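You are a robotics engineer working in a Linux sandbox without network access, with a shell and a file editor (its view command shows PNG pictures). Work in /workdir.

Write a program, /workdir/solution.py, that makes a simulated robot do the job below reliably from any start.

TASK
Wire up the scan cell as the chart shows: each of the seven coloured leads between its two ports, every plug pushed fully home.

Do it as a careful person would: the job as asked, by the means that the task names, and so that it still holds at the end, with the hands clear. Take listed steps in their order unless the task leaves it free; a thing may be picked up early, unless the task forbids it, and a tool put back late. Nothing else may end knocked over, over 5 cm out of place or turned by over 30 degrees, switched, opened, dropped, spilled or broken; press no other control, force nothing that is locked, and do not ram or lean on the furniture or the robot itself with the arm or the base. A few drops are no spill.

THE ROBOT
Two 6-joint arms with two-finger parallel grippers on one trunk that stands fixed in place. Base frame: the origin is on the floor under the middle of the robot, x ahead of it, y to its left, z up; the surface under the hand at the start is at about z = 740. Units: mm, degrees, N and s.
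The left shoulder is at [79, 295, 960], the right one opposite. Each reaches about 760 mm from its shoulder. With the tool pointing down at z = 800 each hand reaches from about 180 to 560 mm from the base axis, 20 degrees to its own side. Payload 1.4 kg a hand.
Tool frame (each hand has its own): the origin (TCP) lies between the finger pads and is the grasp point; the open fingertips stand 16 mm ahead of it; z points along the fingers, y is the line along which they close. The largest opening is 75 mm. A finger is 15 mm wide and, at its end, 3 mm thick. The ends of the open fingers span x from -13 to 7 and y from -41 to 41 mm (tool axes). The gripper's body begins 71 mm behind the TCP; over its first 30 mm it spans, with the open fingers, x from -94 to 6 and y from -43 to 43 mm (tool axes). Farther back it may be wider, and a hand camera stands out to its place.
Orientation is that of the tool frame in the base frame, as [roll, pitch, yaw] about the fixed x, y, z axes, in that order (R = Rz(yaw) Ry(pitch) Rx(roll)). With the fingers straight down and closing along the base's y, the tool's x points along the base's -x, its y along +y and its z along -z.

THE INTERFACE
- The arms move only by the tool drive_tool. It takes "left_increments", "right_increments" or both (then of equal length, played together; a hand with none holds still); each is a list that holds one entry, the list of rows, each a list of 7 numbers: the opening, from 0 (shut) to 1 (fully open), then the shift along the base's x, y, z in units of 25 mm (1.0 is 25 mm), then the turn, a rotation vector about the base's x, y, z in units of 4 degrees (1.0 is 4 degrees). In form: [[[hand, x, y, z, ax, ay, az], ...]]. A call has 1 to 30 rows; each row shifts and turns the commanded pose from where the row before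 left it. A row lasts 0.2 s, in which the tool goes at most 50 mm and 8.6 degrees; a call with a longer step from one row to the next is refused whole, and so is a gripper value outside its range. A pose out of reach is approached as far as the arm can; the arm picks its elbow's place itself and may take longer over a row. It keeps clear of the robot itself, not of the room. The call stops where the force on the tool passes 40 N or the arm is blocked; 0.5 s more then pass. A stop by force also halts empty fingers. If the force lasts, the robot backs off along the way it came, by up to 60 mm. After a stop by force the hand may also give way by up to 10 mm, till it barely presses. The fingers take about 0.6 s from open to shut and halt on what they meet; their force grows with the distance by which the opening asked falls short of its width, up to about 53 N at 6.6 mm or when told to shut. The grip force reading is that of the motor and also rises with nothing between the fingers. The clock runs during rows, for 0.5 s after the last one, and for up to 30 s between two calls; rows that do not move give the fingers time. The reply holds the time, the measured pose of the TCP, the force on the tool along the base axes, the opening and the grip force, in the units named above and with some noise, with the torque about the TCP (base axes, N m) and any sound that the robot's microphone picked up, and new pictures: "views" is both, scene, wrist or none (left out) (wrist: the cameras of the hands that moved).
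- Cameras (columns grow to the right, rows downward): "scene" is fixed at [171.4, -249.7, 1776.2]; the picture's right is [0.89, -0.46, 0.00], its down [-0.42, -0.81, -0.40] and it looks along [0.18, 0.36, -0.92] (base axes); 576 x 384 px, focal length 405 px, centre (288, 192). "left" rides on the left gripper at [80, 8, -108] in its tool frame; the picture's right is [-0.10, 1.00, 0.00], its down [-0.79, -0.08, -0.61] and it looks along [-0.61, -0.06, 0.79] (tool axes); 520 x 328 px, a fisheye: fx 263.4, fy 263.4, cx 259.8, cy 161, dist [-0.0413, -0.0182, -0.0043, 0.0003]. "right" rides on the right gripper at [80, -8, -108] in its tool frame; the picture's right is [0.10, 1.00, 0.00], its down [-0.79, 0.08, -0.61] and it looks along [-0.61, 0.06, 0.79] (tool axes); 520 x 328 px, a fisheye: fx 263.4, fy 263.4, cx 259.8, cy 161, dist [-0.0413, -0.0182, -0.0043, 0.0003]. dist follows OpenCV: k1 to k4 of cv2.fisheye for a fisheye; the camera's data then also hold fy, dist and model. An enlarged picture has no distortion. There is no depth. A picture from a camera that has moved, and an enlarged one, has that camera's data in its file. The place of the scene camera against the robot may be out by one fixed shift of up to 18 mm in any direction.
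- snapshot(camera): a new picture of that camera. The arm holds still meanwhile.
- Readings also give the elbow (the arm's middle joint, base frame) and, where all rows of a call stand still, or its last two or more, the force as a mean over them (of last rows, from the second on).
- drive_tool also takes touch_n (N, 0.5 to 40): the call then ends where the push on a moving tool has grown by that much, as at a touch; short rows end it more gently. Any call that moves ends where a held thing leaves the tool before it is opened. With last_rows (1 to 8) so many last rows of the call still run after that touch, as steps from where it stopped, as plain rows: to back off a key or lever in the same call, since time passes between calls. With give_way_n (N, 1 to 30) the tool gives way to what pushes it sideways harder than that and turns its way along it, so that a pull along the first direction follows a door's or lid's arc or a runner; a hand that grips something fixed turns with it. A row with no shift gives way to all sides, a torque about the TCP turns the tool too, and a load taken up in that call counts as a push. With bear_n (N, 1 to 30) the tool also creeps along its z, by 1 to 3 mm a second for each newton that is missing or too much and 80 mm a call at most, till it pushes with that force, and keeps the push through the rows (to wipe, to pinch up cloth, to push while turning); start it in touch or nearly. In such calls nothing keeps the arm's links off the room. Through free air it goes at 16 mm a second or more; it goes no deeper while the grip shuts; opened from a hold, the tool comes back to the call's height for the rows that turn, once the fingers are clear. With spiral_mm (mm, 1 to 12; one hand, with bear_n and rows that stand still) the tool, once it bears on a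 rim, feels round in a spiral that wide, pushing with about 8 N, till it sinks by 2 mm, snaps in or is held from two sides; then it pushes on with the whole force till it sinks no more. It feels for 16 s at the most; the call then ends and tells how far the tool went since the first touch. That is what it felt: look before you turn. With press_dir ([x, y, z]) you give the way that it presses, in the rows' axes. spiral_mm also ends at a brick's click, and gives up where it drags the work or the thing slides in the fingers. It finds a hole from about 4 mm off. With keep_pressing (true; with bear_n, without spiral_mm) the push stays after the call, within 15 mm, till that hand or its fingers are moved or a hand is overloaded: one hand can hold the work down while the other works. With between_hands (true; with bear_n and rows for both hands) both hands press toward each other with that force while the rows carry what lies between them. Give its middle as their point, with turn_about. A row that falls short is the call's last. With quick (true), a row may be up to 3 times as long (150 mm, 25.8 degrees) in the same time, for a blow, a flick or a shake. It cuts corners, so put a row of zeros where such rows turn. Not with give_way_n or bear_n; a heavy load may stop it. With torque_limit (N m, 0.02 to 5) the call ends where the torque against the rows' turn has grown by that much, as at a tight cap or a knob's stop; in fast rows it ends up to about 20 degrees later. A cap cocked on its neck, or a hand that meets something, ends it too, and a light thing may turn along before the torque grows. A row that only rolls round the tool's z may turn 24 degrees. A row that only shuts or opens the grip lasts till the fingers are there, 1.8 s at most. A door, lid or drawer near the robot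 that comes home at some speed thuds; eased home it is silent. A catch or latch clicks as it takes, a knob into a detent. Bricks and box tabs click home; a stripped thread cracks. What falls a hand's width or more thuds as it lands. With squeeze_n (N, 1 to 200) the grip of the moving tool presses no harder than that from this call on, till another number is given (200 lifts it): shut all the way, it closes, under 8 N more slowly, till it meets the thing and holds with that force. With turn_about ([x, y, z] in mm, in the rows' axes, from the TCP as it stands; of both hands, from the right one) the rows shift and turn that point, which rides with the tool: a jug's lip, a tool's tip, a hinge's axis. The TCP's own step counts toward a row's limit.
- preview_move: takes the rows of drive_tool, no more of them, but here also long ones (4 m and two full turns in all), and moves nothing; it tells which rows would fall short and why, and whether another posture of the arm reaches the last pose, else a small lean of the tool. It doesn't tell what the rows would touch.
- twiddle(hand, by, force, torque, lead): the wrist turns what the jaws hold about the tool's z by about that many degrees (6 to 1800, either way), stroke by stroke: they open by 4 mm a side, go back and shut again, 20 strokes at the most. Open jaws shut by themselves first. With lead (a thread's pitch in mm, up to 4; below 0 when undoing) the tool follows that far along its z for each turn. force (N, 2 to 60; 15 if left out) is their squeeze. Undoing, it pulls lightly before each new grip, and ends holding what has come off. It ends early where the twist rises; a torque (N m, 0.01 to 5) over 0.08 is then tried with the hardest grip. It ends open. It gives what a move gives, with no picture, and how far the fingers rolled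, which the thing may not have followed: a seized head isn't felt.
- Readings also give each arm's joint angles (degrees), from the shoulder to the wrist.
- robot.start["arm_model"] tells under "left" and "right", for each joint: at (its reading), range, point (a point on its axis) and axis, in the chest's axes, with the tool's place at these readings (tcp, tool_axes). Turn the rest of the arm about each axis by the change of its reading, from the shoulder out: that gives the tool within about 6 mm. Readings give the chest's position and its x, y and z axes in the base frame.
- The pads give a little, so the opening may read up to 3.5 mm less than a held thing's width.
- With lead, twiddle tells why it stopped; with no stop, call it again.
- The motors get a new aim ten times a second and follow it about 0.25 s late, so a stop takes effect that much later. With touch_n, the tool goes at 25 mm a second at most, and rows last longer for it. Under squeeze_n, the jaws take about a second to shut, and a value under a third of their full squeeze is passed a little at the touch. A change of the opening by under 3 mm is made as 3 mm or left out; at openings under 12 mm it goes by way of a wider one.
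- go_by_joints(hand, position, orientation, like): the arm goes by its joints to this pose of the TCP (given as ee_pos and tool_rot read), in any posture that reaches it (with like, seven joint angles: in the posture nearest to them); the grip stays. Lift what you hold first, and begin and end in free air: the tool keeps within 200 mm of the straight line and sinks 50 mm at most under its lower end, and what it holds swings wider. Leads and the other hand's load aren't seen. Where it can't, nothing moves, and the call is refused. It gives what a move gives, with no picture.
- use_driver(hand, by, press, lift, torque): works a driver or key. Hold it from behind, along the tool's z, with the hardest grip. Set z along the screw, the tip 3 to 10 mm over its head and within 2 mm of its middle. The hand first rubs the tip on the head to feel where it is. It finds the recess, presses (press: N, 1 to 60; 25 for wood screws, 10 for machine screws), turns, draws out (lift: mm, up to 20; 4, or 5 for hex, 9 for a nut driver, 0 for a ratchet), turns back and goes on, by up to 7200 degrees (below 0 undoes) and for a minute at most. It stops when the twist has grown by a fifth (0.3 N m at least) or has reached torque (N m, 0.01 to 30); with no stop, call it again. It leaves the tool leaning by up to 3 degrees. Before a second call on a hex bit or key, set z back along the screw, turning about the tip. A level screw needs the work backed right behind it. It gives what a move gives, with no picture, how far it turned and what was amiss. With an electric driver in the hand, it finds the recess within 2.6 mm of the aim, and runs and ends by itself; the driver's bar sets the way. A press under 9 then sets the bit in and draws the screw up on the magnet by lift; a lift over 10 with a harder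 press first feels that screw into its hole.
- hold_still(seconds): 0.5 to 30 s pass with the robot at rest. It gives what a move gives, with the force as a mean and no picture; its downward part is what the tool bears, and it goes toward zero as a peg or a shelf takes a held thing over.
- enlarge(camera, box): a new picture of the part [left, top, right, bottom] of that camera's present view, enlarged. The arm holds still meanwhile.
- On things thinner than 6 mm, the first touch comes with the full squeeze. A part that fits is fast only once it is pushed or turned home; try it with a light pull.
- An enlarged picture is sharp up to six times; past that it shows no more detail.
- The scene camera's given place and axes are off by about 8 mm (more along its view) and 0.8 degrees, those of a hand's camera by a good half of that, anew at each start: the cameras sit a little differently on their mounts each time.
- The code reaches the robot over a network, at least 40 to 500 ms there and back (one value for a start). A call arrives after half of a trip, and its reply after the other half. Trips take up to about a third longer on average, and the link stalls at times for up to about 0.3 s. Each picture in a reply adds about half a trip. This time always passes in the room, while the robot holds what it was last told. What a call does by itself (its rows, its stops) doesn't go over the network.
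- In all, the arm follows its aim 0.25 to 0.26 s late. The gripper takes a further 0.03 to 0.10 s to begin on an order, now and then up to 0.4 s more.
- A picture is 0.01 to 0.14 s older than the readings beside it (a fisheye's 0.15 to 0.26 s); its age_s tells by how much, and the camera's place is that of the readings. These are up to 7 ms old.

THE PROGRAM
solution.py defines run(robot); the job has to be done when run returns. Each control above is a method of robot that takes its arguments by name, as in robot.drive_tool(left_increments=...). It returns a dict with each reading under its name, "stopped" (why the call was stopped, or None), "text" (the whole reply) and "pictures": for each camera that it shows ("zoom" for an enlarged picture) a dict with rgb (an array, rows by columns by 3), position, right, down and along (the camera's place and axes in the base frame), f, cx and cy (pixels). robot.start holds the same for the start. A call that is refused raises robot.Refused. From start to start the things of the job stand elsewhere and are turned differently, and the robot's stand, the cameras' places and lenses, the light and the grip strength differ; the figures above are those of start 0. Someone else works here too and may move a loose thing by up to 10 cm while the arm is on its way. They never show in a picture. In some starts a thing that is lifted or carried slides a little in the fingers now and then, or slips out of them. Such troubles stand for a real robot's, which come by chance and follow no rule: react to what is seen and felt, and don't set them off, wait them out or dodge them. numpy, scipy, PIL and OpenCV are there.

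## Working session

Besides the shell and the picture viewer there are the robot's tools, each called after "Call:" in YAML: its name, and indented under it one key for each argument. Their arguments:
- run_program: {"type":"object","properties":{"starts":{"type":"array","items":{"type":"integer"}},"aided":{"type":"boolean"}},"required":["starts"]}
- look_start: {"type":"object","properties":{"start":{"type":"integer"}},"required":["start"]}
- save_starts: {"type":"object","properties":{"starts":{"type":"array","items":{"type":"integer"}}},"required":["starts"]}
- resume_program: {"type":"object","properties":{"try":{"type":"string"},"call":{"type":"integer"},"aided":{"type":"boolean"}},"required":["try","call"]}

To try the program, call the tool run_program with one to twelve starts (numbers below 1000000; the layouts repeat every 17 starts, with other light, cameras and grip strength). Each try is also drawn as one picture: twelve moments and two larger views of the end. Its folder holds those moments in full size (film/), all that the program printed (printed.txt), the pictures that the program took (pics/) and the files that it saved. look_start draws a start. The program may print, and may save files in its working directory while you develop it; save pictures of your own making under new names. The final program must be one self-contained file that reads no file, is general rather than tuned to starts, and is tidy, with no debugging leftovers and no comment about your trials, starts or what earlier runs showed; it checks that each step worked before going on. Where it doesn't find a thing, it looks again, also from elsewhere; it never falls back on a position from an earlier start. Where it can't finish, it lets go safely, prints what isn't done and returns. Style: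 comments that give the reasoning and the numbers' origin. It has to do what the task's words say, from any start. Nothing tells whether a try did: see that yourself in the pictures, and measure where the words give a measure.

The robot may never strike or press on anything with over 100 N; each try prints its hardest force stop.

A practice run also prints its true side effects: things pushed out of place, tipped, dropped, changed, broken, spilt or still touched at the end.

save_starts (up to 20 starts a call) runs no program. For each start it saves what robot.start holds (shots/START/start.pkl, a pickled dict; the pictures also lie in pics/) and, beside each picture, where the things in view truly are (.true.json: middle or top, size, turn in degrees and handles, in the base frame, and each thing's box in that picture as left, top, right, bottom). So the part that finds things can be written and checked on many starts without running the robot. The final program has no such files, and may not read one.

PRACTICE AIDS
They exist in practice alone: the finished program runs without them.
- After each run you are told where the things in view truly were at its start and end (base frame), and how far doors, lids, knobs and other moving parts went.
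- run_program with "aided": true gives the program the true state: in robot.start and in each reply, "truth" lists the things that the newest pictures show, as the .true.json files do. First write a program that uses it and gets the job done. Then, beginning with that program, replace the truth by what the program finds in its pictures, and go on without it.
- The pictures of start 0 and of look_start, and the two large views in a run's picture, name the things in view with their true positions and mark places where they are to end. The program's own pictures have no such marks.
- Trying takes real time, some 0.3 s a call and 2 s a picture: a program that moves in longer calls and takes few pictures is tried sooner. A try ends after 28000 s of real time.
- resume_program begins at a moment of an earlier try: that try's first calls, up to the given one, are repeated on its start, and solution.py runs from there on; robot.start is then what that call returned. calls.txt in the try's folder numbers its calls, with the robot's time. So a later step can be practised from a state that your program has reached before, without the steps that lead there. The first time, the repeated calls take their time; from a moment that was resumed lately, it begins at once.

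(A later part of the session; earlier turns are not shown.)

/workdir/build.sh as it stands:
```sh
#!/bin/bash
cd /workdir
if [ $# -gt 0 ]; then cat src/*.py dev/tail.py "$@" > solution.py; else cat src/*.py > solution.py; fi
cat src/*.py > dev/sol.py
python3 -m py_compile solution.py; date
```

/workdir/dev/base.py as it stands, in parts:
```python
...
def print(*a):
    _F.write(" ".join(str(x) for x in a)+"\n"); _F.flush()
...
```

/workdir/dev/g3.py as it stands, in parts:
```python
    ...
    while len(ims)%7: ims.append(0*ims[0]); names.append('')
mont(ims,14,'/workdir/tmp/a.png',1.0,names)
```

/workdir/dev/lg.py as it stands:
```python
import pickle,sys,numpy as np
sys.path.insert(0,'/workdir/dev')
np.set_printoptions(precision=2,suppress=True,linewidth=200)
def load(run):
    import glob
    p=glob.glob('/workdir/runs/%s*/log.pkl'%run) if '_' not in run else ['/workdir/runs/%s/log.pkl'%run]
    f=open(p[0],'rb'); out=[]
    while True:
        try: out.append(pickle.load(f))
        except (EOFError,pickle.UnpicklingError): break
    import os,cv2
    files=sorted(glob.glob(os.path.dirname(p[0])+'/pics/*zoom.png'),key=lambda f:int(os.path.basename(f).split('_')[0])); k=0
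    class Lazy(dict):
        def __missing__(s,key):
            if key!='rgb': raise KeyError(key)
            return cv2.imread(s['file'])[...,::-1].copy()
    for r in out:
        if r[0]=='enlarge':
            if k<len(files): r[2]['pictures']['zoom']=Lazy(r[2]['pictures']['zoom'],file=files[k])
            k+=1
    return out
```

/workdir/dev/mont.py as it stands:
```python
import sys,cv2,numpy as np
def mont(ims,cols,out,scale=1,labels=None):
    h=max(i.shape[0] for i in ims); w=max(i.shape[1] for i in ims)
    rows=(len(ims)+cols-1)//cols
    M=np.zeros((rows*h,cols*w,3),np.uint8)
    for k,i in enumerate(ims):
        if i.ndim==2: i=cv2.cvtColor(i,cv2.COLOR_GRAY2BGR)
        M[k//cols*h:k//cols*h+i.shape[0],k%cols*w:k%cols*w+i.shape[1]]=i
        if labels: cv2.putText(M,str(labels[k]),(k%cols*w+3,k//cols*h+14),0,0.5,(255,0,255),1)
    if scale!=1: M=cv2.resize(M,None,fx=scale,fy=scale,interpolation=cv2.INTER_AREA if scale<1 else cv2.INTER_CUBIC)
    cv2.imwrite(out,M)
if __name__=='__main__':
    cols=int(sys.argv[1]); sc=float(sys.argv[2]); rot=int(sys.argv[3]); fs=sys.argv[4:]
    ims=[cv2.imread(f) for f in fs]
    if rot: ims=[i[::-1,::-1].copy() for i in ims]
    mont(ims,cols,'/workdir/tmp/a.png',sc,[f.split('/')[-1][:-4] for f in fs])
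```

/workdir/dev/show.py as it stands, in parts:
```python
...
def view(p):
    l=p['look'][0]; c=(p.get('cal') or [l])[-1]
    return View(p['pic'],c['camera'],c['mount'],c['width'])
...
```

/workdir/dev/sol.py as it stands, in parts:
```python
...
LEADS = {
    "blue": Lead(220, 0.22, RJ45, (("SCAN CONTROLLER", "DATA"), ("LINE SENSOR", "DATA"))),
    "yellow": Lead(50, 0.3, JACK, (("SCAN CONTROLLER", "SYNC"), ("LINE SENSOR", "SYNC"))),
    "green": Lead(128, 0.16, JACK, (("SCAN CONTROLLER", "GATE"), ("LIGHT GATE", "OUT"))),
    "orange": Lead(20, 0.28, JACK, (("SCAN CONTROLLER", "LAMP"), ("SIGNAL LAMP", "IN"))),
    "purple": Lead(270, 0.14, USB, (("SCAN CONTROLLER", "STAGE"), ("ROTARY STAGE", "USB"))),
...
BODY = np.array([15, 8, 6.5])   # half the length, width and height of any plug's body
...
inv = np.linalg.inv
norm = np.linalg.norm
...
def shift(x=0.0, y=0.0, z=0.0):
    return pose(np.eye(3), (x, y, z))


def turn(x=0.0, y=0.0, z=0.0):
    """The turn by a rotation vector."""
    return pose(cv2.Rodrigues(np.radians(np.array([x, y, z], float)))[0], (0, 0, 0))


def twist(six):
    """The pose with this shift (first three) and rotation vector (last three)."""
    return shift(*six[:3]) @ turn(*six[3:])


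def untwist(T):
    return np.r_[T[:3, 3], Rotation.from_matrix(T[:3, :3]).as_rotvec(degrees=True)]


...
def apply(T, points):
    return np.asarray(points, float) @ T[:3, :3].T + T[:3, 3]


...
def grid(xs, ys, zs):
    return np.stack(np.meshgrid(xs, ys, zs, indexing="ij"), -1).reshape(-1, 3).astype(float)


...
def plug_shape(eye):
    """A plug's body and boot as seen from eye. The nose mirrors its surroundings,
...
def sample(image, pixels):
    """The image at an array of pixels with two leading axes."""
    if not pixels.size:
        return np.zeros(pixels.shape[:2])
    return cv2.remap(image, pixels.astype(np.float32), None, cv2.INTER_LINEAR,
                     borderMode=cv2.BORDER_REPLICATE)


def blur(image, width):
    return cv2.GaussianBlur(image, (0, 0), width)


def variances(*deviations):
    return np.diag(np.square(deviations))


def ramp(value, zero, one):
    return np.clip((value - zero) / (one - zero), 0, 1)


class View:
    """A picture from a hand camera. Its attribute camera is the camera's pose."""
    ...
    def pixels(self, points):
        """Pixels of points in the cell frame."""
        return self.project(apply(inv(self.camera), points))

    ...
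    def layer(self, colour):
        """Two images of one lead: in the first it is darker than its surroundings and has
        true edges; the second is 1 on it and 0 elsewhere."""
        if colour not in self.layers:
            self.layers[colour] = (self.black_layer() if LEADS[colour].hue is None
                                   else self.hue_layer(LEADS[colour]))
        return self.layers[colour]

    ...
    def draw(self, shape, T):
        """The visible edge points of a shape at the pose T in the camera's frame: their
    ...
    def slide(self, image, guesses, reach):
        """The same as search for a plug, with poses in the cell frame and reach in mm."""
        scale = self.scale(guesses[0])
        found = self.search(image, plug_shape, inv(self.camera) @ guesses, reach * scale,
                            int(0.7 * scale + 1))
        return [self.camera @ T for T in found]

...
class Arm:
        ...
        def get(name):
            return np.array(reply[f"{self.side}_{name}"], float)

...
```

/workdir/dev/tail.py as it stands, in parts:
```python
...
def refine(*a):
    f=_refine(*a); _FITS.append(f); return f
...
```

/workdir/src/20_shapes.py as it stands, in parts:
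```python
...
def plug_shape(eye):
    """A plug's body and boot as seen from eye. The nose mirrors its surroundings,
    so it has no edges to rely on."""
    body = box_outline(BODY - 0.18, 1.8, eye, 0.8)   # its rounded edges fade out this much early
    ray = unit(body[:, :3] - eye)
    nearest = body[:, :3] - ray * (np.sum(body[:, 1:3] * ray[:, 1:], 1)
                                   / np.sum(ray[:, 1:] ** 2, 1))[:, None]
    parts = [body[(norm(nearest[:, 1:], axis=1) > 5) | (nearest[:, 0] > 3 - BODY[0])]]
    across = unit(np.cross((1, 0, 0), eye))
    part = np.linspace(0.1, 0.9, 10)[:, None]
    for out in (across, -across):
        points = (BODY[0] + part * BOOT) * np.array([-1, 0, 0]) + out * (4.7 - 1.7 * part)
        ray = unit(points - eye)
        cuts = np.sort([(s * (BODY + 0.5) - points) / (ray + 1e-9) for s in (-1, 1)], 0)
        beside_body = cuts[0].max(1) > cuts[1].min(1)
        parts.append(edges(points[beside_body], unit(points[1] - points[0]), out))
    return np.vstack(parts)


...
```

```bash
cd /workdir/dev; cat > g5.py <<'P'
from show import *
import time,sol
cv2.setNumThreads(1)
D=pickle.load(open('/workdir/tmp/held.pkl','rb'))
def image(view,c):
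    if c=='black': return view.rgb.max(2)/BS
    e,m=view.layer(c)
    amount=-e*np.sqrt(cv2.blur(view.grey,(21,21))+4)
    return -amount*8/(3*view.grey+15)/LEADS[c].saturation*SS
def shape(eye):
    t=plug_shape(eye); t[:,:3]-=SH*t[:,6:9]; return t
def fit(view,im,c,guess,roll,prior):
    T0=inv(view.camera)@guess
    f=refine([(view,im,lambda x:T0@twist(x)@roll,(6,4,3,2,2,2))],shape,prior,np.zeros(6))
    _,px,nn,_=view.draw(shape,T0@twist(f.offset)@roll)
    con=np.mean(np.diff(sample(im,px[:,None]+nn[:,None]*np.array([-4,4])[:,None])))
    return guess@twist(f.offset),f.match,con
def est(view,im,c,expected,roll):
    a=fit(view,im,c,expected,roll,variances(1.2,1,1,1.5,1.5,1.5))
    guesses=[expected@shift(s)@turn(y=p)@roll for s in (0,-7,7) for p in (0,-8,8,-16,16)]
    b=max((fit(view,im,c,g@inv(roll),roll,variances(8,2,4,1.5,6,1.5)) for g in view.slide(im,guesses,10)[:6]),key=lambda f:f[1]*f[2])
    return a,b
BS,SS,SH=map(float,sys.argv[1:4]); rng=np.random.default_rng(1)
E=[];R=[];F=[]
for d in D:
    l=d['look']; c=d['colour']; view=View(d['pic'],l['camera'],l['mount'],l['width']); view.free[3:-3,3:-3]=1
    narrow=l['width']<13.5
    ref=d['tool']@(d['h0'] if d['ref'] is None or narrow else d['ref']); im=image(view,c)
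    nose=np.array([15+LEADS[c].connector.nose,0,0])
    def err(p):
        T=inv(ref)@p[0]; return np.r_[apply(T,nose)-nose,untwist(T)[4],p[1:]]
    a,b=est(view,im,c,d['tool']@d['h0'],turn(x=90*narrow)); r=b[1]*b[2]/(a[1]*a[2])
    E.append([err(a),err(b)]); R.append(r)
    if len(sys.argv)>4 and (r>1.12 or abs(err(a)[2])>2.5 or abs(err(b)[2])>3): print(d['run'][9:],d['n'],c[:3],err(a),err(b),'%.2f'%r,narrow)
    a,b=est(view,im,c,ref@twist(rng.uniform(-1,1,6)*(9,0,3,0,14,0)),turn(x=90*narrow)); F.append(err(b if b[1]*b[2]>1.2*a[1]*a[2] else a))
E=np.array(E);F=np.array(F)
for name,e in (('plain',E[:,0]),('free',E[:,1]),('pert',F)): print(name,np.median(e,0),np.percentile(abs(e[:,:4]),68,axis=0),np.percentile(abs(e[:,:4]),95,axis=0))
P
python3 g5.py 150 0.6 0.2 v
```

```text
0 71 yel [ 0.79 -0.15 -0.61  0.09  0.76  0.43] [ 0.24  0.16 -0.29  0.03  0.86  0.43] 1.13 False
0 174 pur [-3.26  0.55 -1.07  0.78  0.56  0.52] [ 1.01  0.52  0.03 -2.43  0.75  0.6 ] 1.55 False
0 183 pur [-3.39  0.47 -0.76  0.96  0.47  0.52] [-0.1   0.87 -0.26  1.19  0.8   0.61] 2.02 False
0 192 pur [-3.78 -0.13 -0.95  1.01  0.54  0.54] [ 1.72 -0.13 -1.22  0.28  0.75  0.61] 1.57 False
0 214 bla [ 0.23  0.33  0.48 -0.15  0.6   0.23] [-1.8   0.72  3.27 -8.11  0.62  0.25] 1.13 False
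0 258 bla [ 0.14  0.53  0.02 -0.02  0.38  0.15] [ 8.87  1.01 -0.09 -5.59  0.57  0.31] 3.10 False
0 283 red [ 0.6   0.46  1.16 -0.61  0.69  0.71] [ 8.54  0.98 -3.65  6.36  0.83  0.61] 1.04 False
0 343 red [-0.37  0.79 -0.58  0.18  0.73  0.54] [ 5.86  1.02 -5.01  7.29  0.78  0.53] 1.05 False
0 426 ora [-1.15  0.93  2.24 -5.74  0.69  0.65] [-1.41  0.96  0.44  0.17  0.76  0.68] 1.16 False
0 450 ora [ 0.01  0.35  0.23 -0.25  0.71  0.48] [ 0.6  -0.64  1.55 -5.35  0.81  0.48] 1.12 False
1 468 gre [ 0.38  0.32  0.77 -0.1   0.85  0.89] [ 0.23  0.32 -0.81  5.23  0.96  0.88] 1.12 True
1 484 gre [ 0.4   0.35  0.76 -0.07  0.86  0.87] [ 0.28  0.36 -0.1   2.91  0.97  0.88] 1.14 True
1 518 gre [ 0.33  0.11  0.73 -0.06  0.88  0.86] [-1.53  0.31  2.81 -0.21  0.98  0.91] 1.17 True
2 243 yel [ 0.51  0.06 -1.98  0.65  0.59  0.38] [ 0.9   0.64  0.04 -0.36  0.78  0.47] 1.66 False
2 433 bla [-0.42  0.05 -0.08 -0.07  0.58  0.33] [-1.02  0.04  0.22 -0.31  0.65  0.34] 1.13 False
2 477 red [0.4  0.04 0.5  0.1  0.68 0.74] [ 2.52 -0.1   0.8   0.7   0.98  0.81] 1.56 False
2 649 gre [-0.11  0.16 -0.34  0.19  0.61  0.56] [-1.51  0.45 -0.72  2.8   0.73  0.58] 1.24 False
2 670 blu [-2.46  0.77  2.24  1.23  0.4   0.42] [ -2.25   1.75 -13.88  19.88   0.8    0.67] 3.25 False
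2 679 blu [-2.96  0.6   0.85  2.98  0.7   0.52] [-0.11  0.9  -0.02  0.13  0.84  0.55] 1.28 False
2 688 blu [-2.34 -0.29 -1.78  8.49  0.67  0.53] [ -6.67   0.93 -14.89  23.39   0.85   0.67] 1.60 False
3 92 yel [-1.    0.52 -1.86 -1.34  0.45  0.28] [-1.84  0.3  -0.9   5.09  0.89  0.4 ] 2.79 False
3 101 yel [-0.76  1.04 -1.35 -2.13  0.42  0.28] [-0.04  1.15 -1.85  6.64  0.88  0.4 ] 2.98 False
3 110 yel [-1.06  0.52 -6.36  5.61  0.52  0.35] [ 0.39  0.68 -0.94  0.65  0.87  0.48] 2.29 False
3 229 bla [-0.67 -0.07 -1.21  0.44  0.72  0.46] [-3.13  0.22  1.97 -8.18  0.76  0.5 ] 1.16 True
3 301 bla [-0.42 -0.18 -0.37  0.29  0.72  0.25] [-2.17 -0.16 -1.07  6.63  0.81  0.26] 1.17 False
3 499 gre [-2.31 -0.43 -1.25  0.92  0.64  0.71] [ 0.1  -0.26 -0.74  1.27  0.91  0.8 ] 1.60 False
3 508 gre [-2.13 -0.07 -1.15  0.55  0.69  0.69] [ 1.47 -0.05 -0.96  0.69  0.96  0.78] 1.57 False
3 519 gre [-2.44  0.01 -1.65  1.11  0.66  0.7 ] [ 0.67  0.17 -0.73  1.14  0.91  0.8 ] 1.59 False
3 567 gre [-0.6   0.53 -2.57 -1.64  0.46  0.59] [ 0.74  0.42 -0.77  1.08  0.95  0.82] 2.87 False
3 576 gre [-0.93  0.09 -1.98 -2.45  0.4   0.53] [-0.55  0.15 -0.13  0.91  0.92  0.75] 3.27 False
3 665 gre [0.08 0.12 0.21 0.08 0.45 0.63] [ 1.51 -0.21  1.14  2.63  0.93  0.82] 2.68 False
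3 686 gre [ 0.15  1.07 -1.81 -2.4   0.45  0.6 ] [-0.5   0.85 -0.62  1.63  0.95  0.82] 2.90 False
3 695 gre [-0.44  0.51 -0.98 -3.37  0.44  0.49] [-1.27  0.41  0.14  0.9   0.88  0.75] 3.08 False
6 27 blu [-0.61 -0.35 -0.15 -0.29  0.69  0.65] [ 1.32 -0.32 -0.74 -1.12  0.8   0.65] 1.16 False
6 158 pur [ 0.27 -0.76  0.32  0.03  0.57  0.59] [ 0.08 -0.42  2.89  3.52  0.97  0.67] 1.91 True
6 335 bla [-0.03  0.83 -0.26  0.03  0.33  0.04] [12.17  1.15  1.45 -2.12  0.68  0.28] 12.91 False
6 355 bla [-0.42  0.41 -0.58  0.29  0.6   0.23] [-1.08  0.34 -2.37  8.7   0.67  0.24] 1.13 False
6 463 red [0.22 1.09 0.4  0.04 0.62 0.69] [2.65 0.35 0.61 4.79 0.8  0.81] 1.51 False
6 749 ora [-0.8   1.38  1.97 -5.28  0.77  0.61] [-2.76  1.16  0.84  0.89  0.86  0.65] 1.19 False
12 26 blu [-0.72 -0.4  -1.26  0.46  0.77  0.6 ] [-0.17 -0.21  0.57 -0.43  0.86  0.74] 1.38 False
12 35 blu [-0.97 -0.1  -1.78  0.87  0.75  0.65] [ 0.7   0.14 -0.32 -0.24  0.91  0.79] 1.47 False
12 44 blu [-1.26  0.6  -2.33  0.76  0.57  0.62] [-5.47  0.8  -9.07 16.36  0.88  0.87] 2.14 False
12 90 yel [-0.09  0.11  0.18  0.03  0.5   0.33] [-2.2   0.06  2.29  4.28  0.92  0.45] 2.54 False
12 129 yel [-0.79  1.01 -3.13  0.35  0.53  0.3 ] [-1.17  0.98  0.15  1.22  0.88  0.45] 2.51 False
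12 138 yel [-0.52  0.9  -3.74 -0.4   0.48  0.34] [-4.47  0.95  0.9   1.64  0.92  0.54] 2.96 False
12 147 yel [-0.88  0.8  -3.94  0.54  0.48  0.34] [-6.72  0.91 -9.   16.77  0.84  0.52] 2.71 False
12 210 yel [-0.31  0.29  0.16 -0.66  0.63  0.56] [-0.94  0.26  0.21 -0.12  0.7   0.56] 1.13 False
12 266 yel [ 0.54 -0.05  0.11 -2.53  0.79  0.54] [-0.86 -0.12 -0.38  0.73  0.87  0.57] 1.15 False
12 321 yel [-0.06 -0.43  0.48 -1.22  0.79  0.55] [-2.12 -0.38  0.68  0.8   0.88  0.57] 1.14 False
12 591 gre [-0.77 -0.38 -1.08 -0.26  0.7   0.74] [ 1.82 -0.21 -0.42 -0.69  0.86  0.85] 1.41 False
12 675 gre [ -1.59   0.62   3.62 -11.77   0.63   0.68] [ 0.    0.61 -8.47 11.    1.    1.18] 2.75 False
plain [ 0.11  0.13 -0.3   0.06  0.83  0.61] [0.69 0.6  0.82 0.64] [2.1  1.07 2.22 2.69]
free [ 0.1   0.2  -0.28  0.62  0.88  0.63] [1.51 0.65 0.97 1.27] [4.36 1.16 2.88 7.22]
pert [-0.11  0.16 -0.41  0.86  0.88  0.64] [1.74 0.61 1.44 3.33] [ 5.46  1.1  19.78 28.01]
numpy/_core/fromnumeric.py:3860: RuntimeWarning: Mean of empty slice.
  return _methods._mean(a, axis=axis, dtype=dtype,
numpy/_core/_methods.py:144: RuntimeWarning: invalid value encountered in scalar divide
  ret = ret.dtype.type(ret / rcount)
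```

```bash
cd /workdir/dev; cat > g6.py <<'P'
src=open('g5.py').read().split('BS,SS,SH=')[0]; exec(src)
BS,SS,SH=150,.6,.2
ims=[];names=[]
for d in D:
    if '%s:%d'%(d['run'][9:],d['n']) not in sys.argv: continue
    l=d['look']; c=d['colour']; view=View(d['pic'],l['camera'],l['mount'],l['width']); view.free[3:-3,3:-3]=1
    im=image(view,c); roll=turn(x=90*(l['width']<13.5)); a,b=est(view,im,c,d['tool']@d['h0'],roll)
    A=np.uint8(255*(d['pic']['rgb'][...,::-1]/255)**0.55); B=np.uint8(np.clip((im if c=='black' else 1+im*.8)*255,0,255))[...,None].repeat(3,2)
    for p,col in((a,(0,255,0)),(b,(255,0,255))):
        for u,w in np.round(view.draw(shape,inv(view.camera)@p[0]@roll)[1]).astype(int): B[w,u]=col
    u,w=view.pixels(a[0][:3,3]).astype(int)
    ims.append(np.vstack([x[w-90:w+90,u-70:u+70][::-1,::-1] for x in(A,B)])); names.append(d['n'])
mont(ims,10,'/workdir/tmp/a.png',1.3,names)
P
python3 g6.py 2:670 2:688 12:44 12:147 12:675 0:258 6:335 0:343 0:214 2>/dev/null
```

```text
(no output)
```

View /workdir/tmp/a.png

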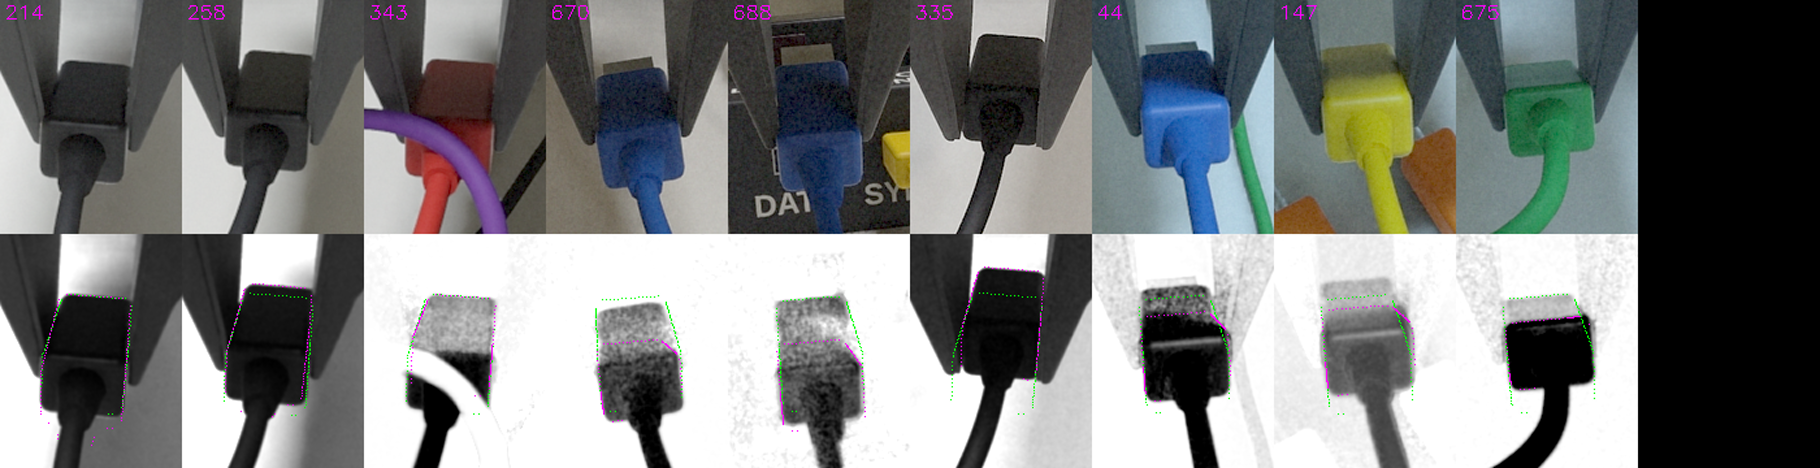

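```bash
cd /workdir; python3 - <<'P'
def sub(f,a,b):
    s=open(f).read(); assert s.count(a)==1,(f,a,s.count(a)); open(f,'w').write(s.replace(a,b))
sub('src/20_shapes.py','''    parts = [body[(norm(nearest[:, 1:], axis=1) > 5) | (nearest[:, 0] > 3 - BODY[0])]]
''','''    hidden = np.interp(nearest[:, 0], (-28, -15, -12), (3.5, 5, 0))   # radius of cable and boot
    parts = [body[norm(nearest[:, 1:], axis=1) > hidden]]
''')
sub('dev/g5.py',"con=np.mean(np.diff(sample(im,","con=np.mean(np.diff(sample(clip(im,c),")
sub('dev/g5.py',"view.slide(im,guesses,10)[:6]","view.slide(clip(im,c),guesses,10)[:8]")
sub('dev/g5.py',"def shape","def clip(im,c): return np.minimum(im,CB) if c=='black' else np.maximum(im,-CL)\nimport os\nCL=float(os.environ.get('CL',.25));CB=float(os.environ.get('CB',.4));PW=float(os.environ.get('PW',2))\ndef shape")
sub('dev/g5.py',"f.match,con","f.match,max(np.nan_to_num(con)/CL,.01)**PW")
P
bash build.sh dev/none.py; cd dev; (CL=.25 python3 g5.py 150 0.6 0.2; CL=.18 python3 g5.py 150 0.6 0.2 ) 2>/dev/null > /tmp/o1 & (CL=.35 python3 g5.py 150 0.6 0.2; CL=.25 PW=1 python3 g5.py 150 0.6 0.2) 2>/dev/null >/tmp/o2; wait; cat /tmp/o1 /tmp/o2
```

```text
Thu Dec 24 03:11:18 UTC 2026
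plain [ 0.08  0.13 -0.3   0.08  0.83  0.43] [0.72 0.6  0.84 0.67] [2.1  1.07 2.21 2.68]
free [-1.27  0.2   0.06  0.92  0.86  0.52] [2.18 0.68 0.99 1.63] [ 5.89  1.15  6.69 17.2 ]
pert [-0.78  0.19 -0.    1.16  0.85  0.55] [2.88 0.66 1.78 2.99] [ 9.78  1.24 10.21 21.09]
plain [ 0.08  0.13 -0.3   0.08  0.83  0.34] [0.72 0.6  0.84 0.67] [2.1  1.07 2.21 2.68]
free [-1.4   0.24 -0.01  1.17  0.83  0.47] [2.35 0.7  1.45 2.42] [ 6.8   1.3   6.01 17.66]
pert [-1.21  0.24 -0.02  1.67  0.84  0.52] [3.69 0.67 2.29 4.68] [10.59  1.28 10.69 21.94]
plain [ 0.08  0.13 -0.3   0.08  0.83  0.53] [0.72 0.6  0.84 0.67] [2.1  1.07 2.21 2.68]
free [-1.23  0.18  0.1   0.82  0.87  0.62] [1.95 0.68 0.78 1.54] [4.97 1.14 3.54 5.77]
pert [-0.77  0.14 -0.    0.87  0.87  0.62] [2.12 0.6  0.89 1.75] [ 8.8   1.11  8.96 19.67]
plain [ 0.08  0.13 -0.3   0.08  0.83  0.66] [0.72 0.6  0.84 0.67] [2.1  1.07 2.21 2.68]
free [-1.1   0.24  0.04  0.92  0.87  0.72] [1.96 0.71 0.88 1.56] [ 5.89  1.18  4.92 16.78]
pert [-0.5   0.15 -0.13  0.89  0.87  0.74] [2.22 0.61 1.2  1.97] [ 9.78  1.19 10.21 21.02]
```

```bash
cd /workdir; python3 - <<'P'
import re
s=open('dev/g5.py').read()
a=s.index("    con=np.mean"); b=s.index("def est")
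s=s[:a]+'''    m=ramp(im,CB,CB-.1) if c=='black' else ramp(-im,CL-.07,CL+.07)
    H=np.zeros(im.shape,np.uint8); cv2.fillConvexPoly(H,cv2.convexHull(np.round(px).astype(np.int32)),1)
    return guess@twist(f.offset),f.match,max(np.sum(2*m[H>0]-1)/6000,.01)**PW
'''+s[b:]
s=s.replace("view.slide(clip(im,c),guesses,10)[:8]","view.slide(np.maximum(im,-.4),guesses,10)[:10]").replace("'CB',.4","'CB',.26")
open('dev/g5.py','w').write(s)
P
cd dev; (CL=.2 PW=1 python3 g5.py 150 0.6 0.2; CL=.15 PW=1 python3 g5.py 150 0.6 0.2 ) 2>&1 > /tmp/o1 & (CL=.2 PW=2 python3 g5.py 150 0.6 0.2; CL=.2 PW=.5 python3 g5.py 150 0.6 0.2) 2>/dev/null >/tmp/o2; wait; cat /tmp/o1 /tmp/o2
```

```text
Traceback (most recent call last):
  File "/workdir/dev/g5.py", line 39, in <module>
    a,b=est(view,im,c,ref@twist(rng.uniform(-1,1,6)*(9,0,3,0,14,0)),turn(x=90*narrow)); F.append(err(b if b[1]*b[2]>1.2*a[1]*a[2] else a))
        ~~~^^^^^^^^^^^^^^^^^^^^^^^^^^^^^^^^^^^^^^^^^^^^^^^^^^^^^^^^^^^^^^^^^^^^^^^^^^^
  File "/workdir/dev/g5.py", line 25, in est
    b=max((fit(view,im,c,g@inv(roll),roll,variances(8,2,4,1.5,6,1.5)) for g in view.slide(np.maximum(im,-.4),guesses,10)[:10]),key=lambda f:f[1]*f[2])
  File "/workdir/dev/g5.py", line 25, in <genexpr>
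    b=max((fit(view,im,c,g@inv(roll),roll,variances(8,2,4,1.5,6,1.5)) for g in view.slide(np.maximum(im,-.4),guesses,10)[:10]),key=lambda f:f[1]*f[2])
           ~~~^^^^^^^^^^^^^^^^^^^^^^^^^^^^^^^^^^^^^^^^^^^^^^^^^^^^^^^
  File "/workdir/dev/g5.py", line 20, in fit
    H=np.zeros(im.shape,np.uint8); cv2.fillConvexPoly(H,cv2.convexHull(np.round(px).astype(np.int32)),1)
                                   ~~~~~~~~~~~~~~~~~~^^^^^^^^^^^^^^^^^^^^^^^^^^^^^^^^^^^^^^^^^^^^^^^^^^^
cv2.error: OpenCV(4.12.0) /io/opencv/modules/imgproc/src/drawing.cpp:2404: error: (-215:Assertion failed) points.checkVector(2, CV_32S) >= 0 in function 'fillConvexPoly'

Traceback (most recent call last):
  File "/workdir/dev/g5.py", line 39, in <module>
    a,b=est(view,im,c,ref@twist(rng.uniform(-1,1,6)*(9,0,3,0,14,0)),turn(x=90*narrow)); F.append(err(b if b[1]*b[2]>1.2*a[1]*a[2] else a))
        ~~~^^^^^^^^^^^^^^^^^^^^^^^^^^^^^^^^^^^^^^^^^^^^^^^^^^^^^^^^^^^^^^^^^^^^^^^^^^^
  File "/workdir/dev/g5.py", line 25, in est
    b=max((fit(view,im,c,g@inv(roll),roll,variances(8,2,4,1.5,6,1.5)) for g in view.slide(np.maximum(im,-.4),guesses,10)[:10]),key=lambda f:f[1]*f[2])
  File "/workdir/dev/g5.py", line 25, in <genexpr>
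    b=max((fit(view,im,c,g@inv(roll),roll,variances(8,2,4,1.5,6,1.5)) for g in view.slide(np.maximum(im,-.4),guesses,10)[:10]),key=lambda f:f[1]*f[2])
           ~~~^^^^^^^^^^^^^^^^^^^^^^^^^^^^^^^^^^^^^^^^^^^^^^^^^^^^^^^
  File "/workdir/dev/g5.py", line 20, in fit
    H=np.zeros(im.shape,np.uint8); cv2.fillConvexPoly(H,cv2.convexHull(np.round(px).astype(np.int32)),1)
                                   ~~~~~~~~~~~~~~~~~~^^^^^^^^^^^^^^^^^^^^^^^^^^^^^^^^^^^^^^^^^^^^^^^^^^^
cv2.error: OpenCV(4.12.0) /io/opencv/modules/imgproc/src/drawing.cpp:2404: error: (-215:Assertion failed) points.checkVector(2, CV_32S) >= 0 in function 'fillConvexPoly'
```

```bash
cd /workdir; python3 - <<'P'
s=open('dev/g5.py').read()
a=s.index("def fit"); b=s.index("BS,SS,SH=")
s=s[:a]+'''CORN=grid(*np.outer(BODY-.6,(-1,1)))
def est(view,im,c,expected,roll):
    m=2*(ramp(im,CB,CB-.1) if c=='black' else ramp(-im,CL-.07,CL+.07))-1
    m=np.float32(m)
    def region(T):
        H=np.zeros(im.shape,np.uint8); cv2.fillConvexPoly(H,cv2.convexHull(np.round(view.pixels(apply(T@roll,CORN))).astype(np.int32)),1)
        return cv2.mean(m,H)[0]*cv2.countNonZero(H)/6000
    def fit(guess,prior):
        T0=inv(view.camera)@guess
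        f=refine([(view,im,lambda x:T0@twist(x)@roll,(6,4,3,2,2,2))],shape,prior,np.zeros(6))
        T=guess@twist(f.offset)
        return T,f.match,max(region(T),.01)**PW
    a=fit(expected,variances(1.2,1,1,1.5,1.5,1.5))
    best=[max((a[0]@shift(x,0,z)@turn(y=p) for x in range(-12,13,2) for z in range(-4,5,1)),key=lambda T:region(T)-1e-3*np.sum(((inv(expected)@T)[:3,3]/(2,2,1))**2)) for p in range(-20,21,4)]
    best.sort(key=lambda T:-region(T))
    b=max((fit(g,variances(8,2,4,1.5,4,1.5)) for g in best[:3]),key=lambda f:f[1]*f[2])
    return a,b
'''+s[b:]
open('dev/g5.py','w').write(s)
P
cd dev; time ((CL=.2 PW=2 python3 g5.py 150 0.6 0.2 v ) 2>&1 > /tmp/o1 & (CL=.15 PW=2 python3 g5.py 150 0.6 0.1) 2>/dev/null >/tmp/o2; wait); cut -c1-20,56- /tmp/o1 | head -n -3; tail -3 /tmp/o1; cat /tmp/o2
```

```text
0 174 pur [-3.26  0. 0.54 -0.1  -2.36  0.74  0.73] 1.47 False
0 183 pur [-3.4   0. 1.12 -0.55  0.97  0.87  0.72] 2.24 False
0 192 pur [-3.78 -0.-0.28 -0.63  1.24  0.76  0.7 ] 1.55 False
0 258 bla [ 0.14  0. 1.36  1.75 -0.91  0.64  0.68] 1.95 False
0 387 pur [-0.59  0. 1.01  0.16  1.56  0.88  0.7 ] 1.22 False
0 426 ora [-1.15  0. 1.27  0.52 -0.04  0.81  0.79] 1.21 False
0 459 ora [-0.39  0. 1.7   0.98  3.8   0.84  0.87] 1.15 False
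0 640 ora [ 0.26  0. 0.98  2.36 -0.13  0.82  0.91] 1.13 False
1 102 yel [ 0.8   1. 1.46  0.64  1.32  0.91  0.85] 1.13 False
1 468 gre [ 0.38  0. 0.36 -0.12  4.74  0.97  0.65] 1.19 True
1 477 gre [ 0.4   0. 0.4  -0.17  4.53  0.95  0.64] 1.13 True
1 484 gre [ 0.4   0. 0.4  -0.16  5.03  0.98  0.64] 1.18 True
1 518 gre [ 0.32  0. 0.3   2.54 -0.56  0.97  0.73] 1.20 True
2 77 yel [ 0.29  0.10.28  0.32  0.82  0.89  0.76] 1.14 False
2 243 yel [ 0.51  0.-0.97  0.55 -0.87  0.85  0.92] 1.59 False
2 477 red [0.39 0.05 1.43  0.9   0.94  0.68] 1.39 False
2 649 gre [-0.1   0. 0.08 -1.06  1.9   0.7   0.08] 1.21 False
2 670 blu [-2.45  0. 0.91 -0.08 -0.89  0.79  0.65] 2.61 False
2 679 blu [-3.13  0. 0.85 -0.67  1.53  0.83  0.6 ] 1.27 False
2 688 blu [-2.33 -0.-0.22 -0.61 -1.92  0.78  0.75] 1.52 False
3 48 blu [-1.25  0.70.68 -0.66  0.88  0.92  0.71] 1.13 False
3 92 yel [-1.    0.50.25  0.18  1.1   0.85  0.83] 2.62 False
3 101 yel [-0.77  1. 1.18  0.32  0.46  0.77  0.8 ] 2.56 False
3 110 yel [-1.06  0. 0.71 -0.67  1.09  0.84  0.98] 2.29 False
3 301 bla [-0.43 -0.-0.18 -0.93  6.21  0.82  0.5 ] 1.17 False
3 499 gre [-2.31 -0.-0.4  -0.41  0.06  0.91  0.76] 1.61 False
3 508 gre [-2.13 -0.-0.21 -0.7   0.3   0.91  0.76] 1.57 False
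3 519 gre [-2.44  0. 0.14 -0.58  1.38  0.93  0.76] 1.70 False
3 567 gre [-0.6   0. 0.43 -0.68  0.87  0.95  0.75] 3.07 False
3 576 gre [-0.93  0. 0.07 -0.16  0.8   0.93  0.73] 3.54 False
3 665 gre [0.08 0.12 1.69  3.37  0.94  0.72] 2.82 False
3 686 gre [ 0.15  1. 0.8  -0.6   1.3   0.96  0.79] 2.82 False
3 695 gre [-0.44  0. 0.44  0.35  0.97  0.83  0.78] 2.70 False
6 27 blu [-0.62 -0.30.36 -0.39 -1.05  0.8   0.69] 1.13 False
6 158 pur [ 0.27 -0.-0.76  3.56  0.12  0.91  0.7 ] 1.93 True
6 335 bla [-0.03  0. 1.15  1.63 -1.68  0.69  0.51] 4.80 False
6 355 bla [-0.42  0. 0.31 -2.27  8.84  0.7   0.56] 1.48 False
6 463 red [0.22 1.09 2.81  2.42  0.79  0.75] 1.42 False
6 704 ora [-0.8   0. 0.98  1.01  0.48  0.8   0.79] 1.14 False
6 749 ora [-0.8   1. 1.32  0.72  0.42  0.9   0.77] 1.27 False
12 26 blu [-0.72 -0.-0.26  0.86 -0.15  0.86  0.83] 1.33 False
12 35 blu [-0.97 -0. 0.12  0.03 -0.39  0.91  0.81] 1.41 False
12 44 blu [-1.25  0. 0.8   0.25  1.06  0.86  0.84] 1.96 False
12 90 yel [-0.1   0.-0.02  3.25  0.7   0.87  0.84] 2.26 False
12 129 yel [-0.8   1  1.    0.28  1.15  0.87  0.8 ] 2.34 False
12 138 yel [-0.52  0  1.01  0.71  1.39  0.93  0.87] 3.09 False
12 147 yel [-0.89  0  0.71  0.69  2.33  0.83  0.86] 2.64 False
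12 201 yel [ 0.05 -0 -0.94  0.45  1.55  0.94  0.72] 1.42 False
12 210 yel [-0.3   0  0.08  0.69  0.76  0.78  0.78] 1.24 False
12 266 yel [ 0.54 -0 -0.16 -0.26  1.02  0.89  0.77] 1.22 False
12 321 yel [-0.03 -0 -0.51  0.48  0.71  0.91  0.79] 1.19 False
12 591 gre [-0.77 -0 -0.26 -0.22 -0.72  0.89  0.77] 1.49 False
12 675 gre [ -1.59  [-1.25  0.61  0.13 -0.24  0.94  0.52] 1.91 False
plain [ 0.08  0.13 -0.3   0.08  0.83  0.72] [0.72 0.6  0.84 0.67] [2.1  1.07 2.21 2.68]
free [-0.58  0.15  0.04  0.62  0.88  0.76] [1.42 0.76 0.71 1.32] [3.16 1.29 1.9  4.18]
pert [-0.6   0.16  0.06  0.52  0.87  0.76] [1.62 0.74 0.74 1.34] [3.78 1.15 2.23 4.66]
plain [ 0.16  0.14 -0.42  0.08  0.82  0.74] [0.77 0.67 0.94 0.74] [2.29 1.14 2.03 2.71]
free [ 0.32  0.17 -0.42  0.54  0.88  0.78] [1.48 0.8  1.05 1.17] [2.84 1.36 1.99 3.76]
pert [ 0.46  0.15 -0.35  0.55  0.87  0.77] [1.65 0.79 1.04 1.63] [4.02 1.3  2.63 5.31]
real	1m8.415s
user	2m14.707s
sys	0m0.266s
```

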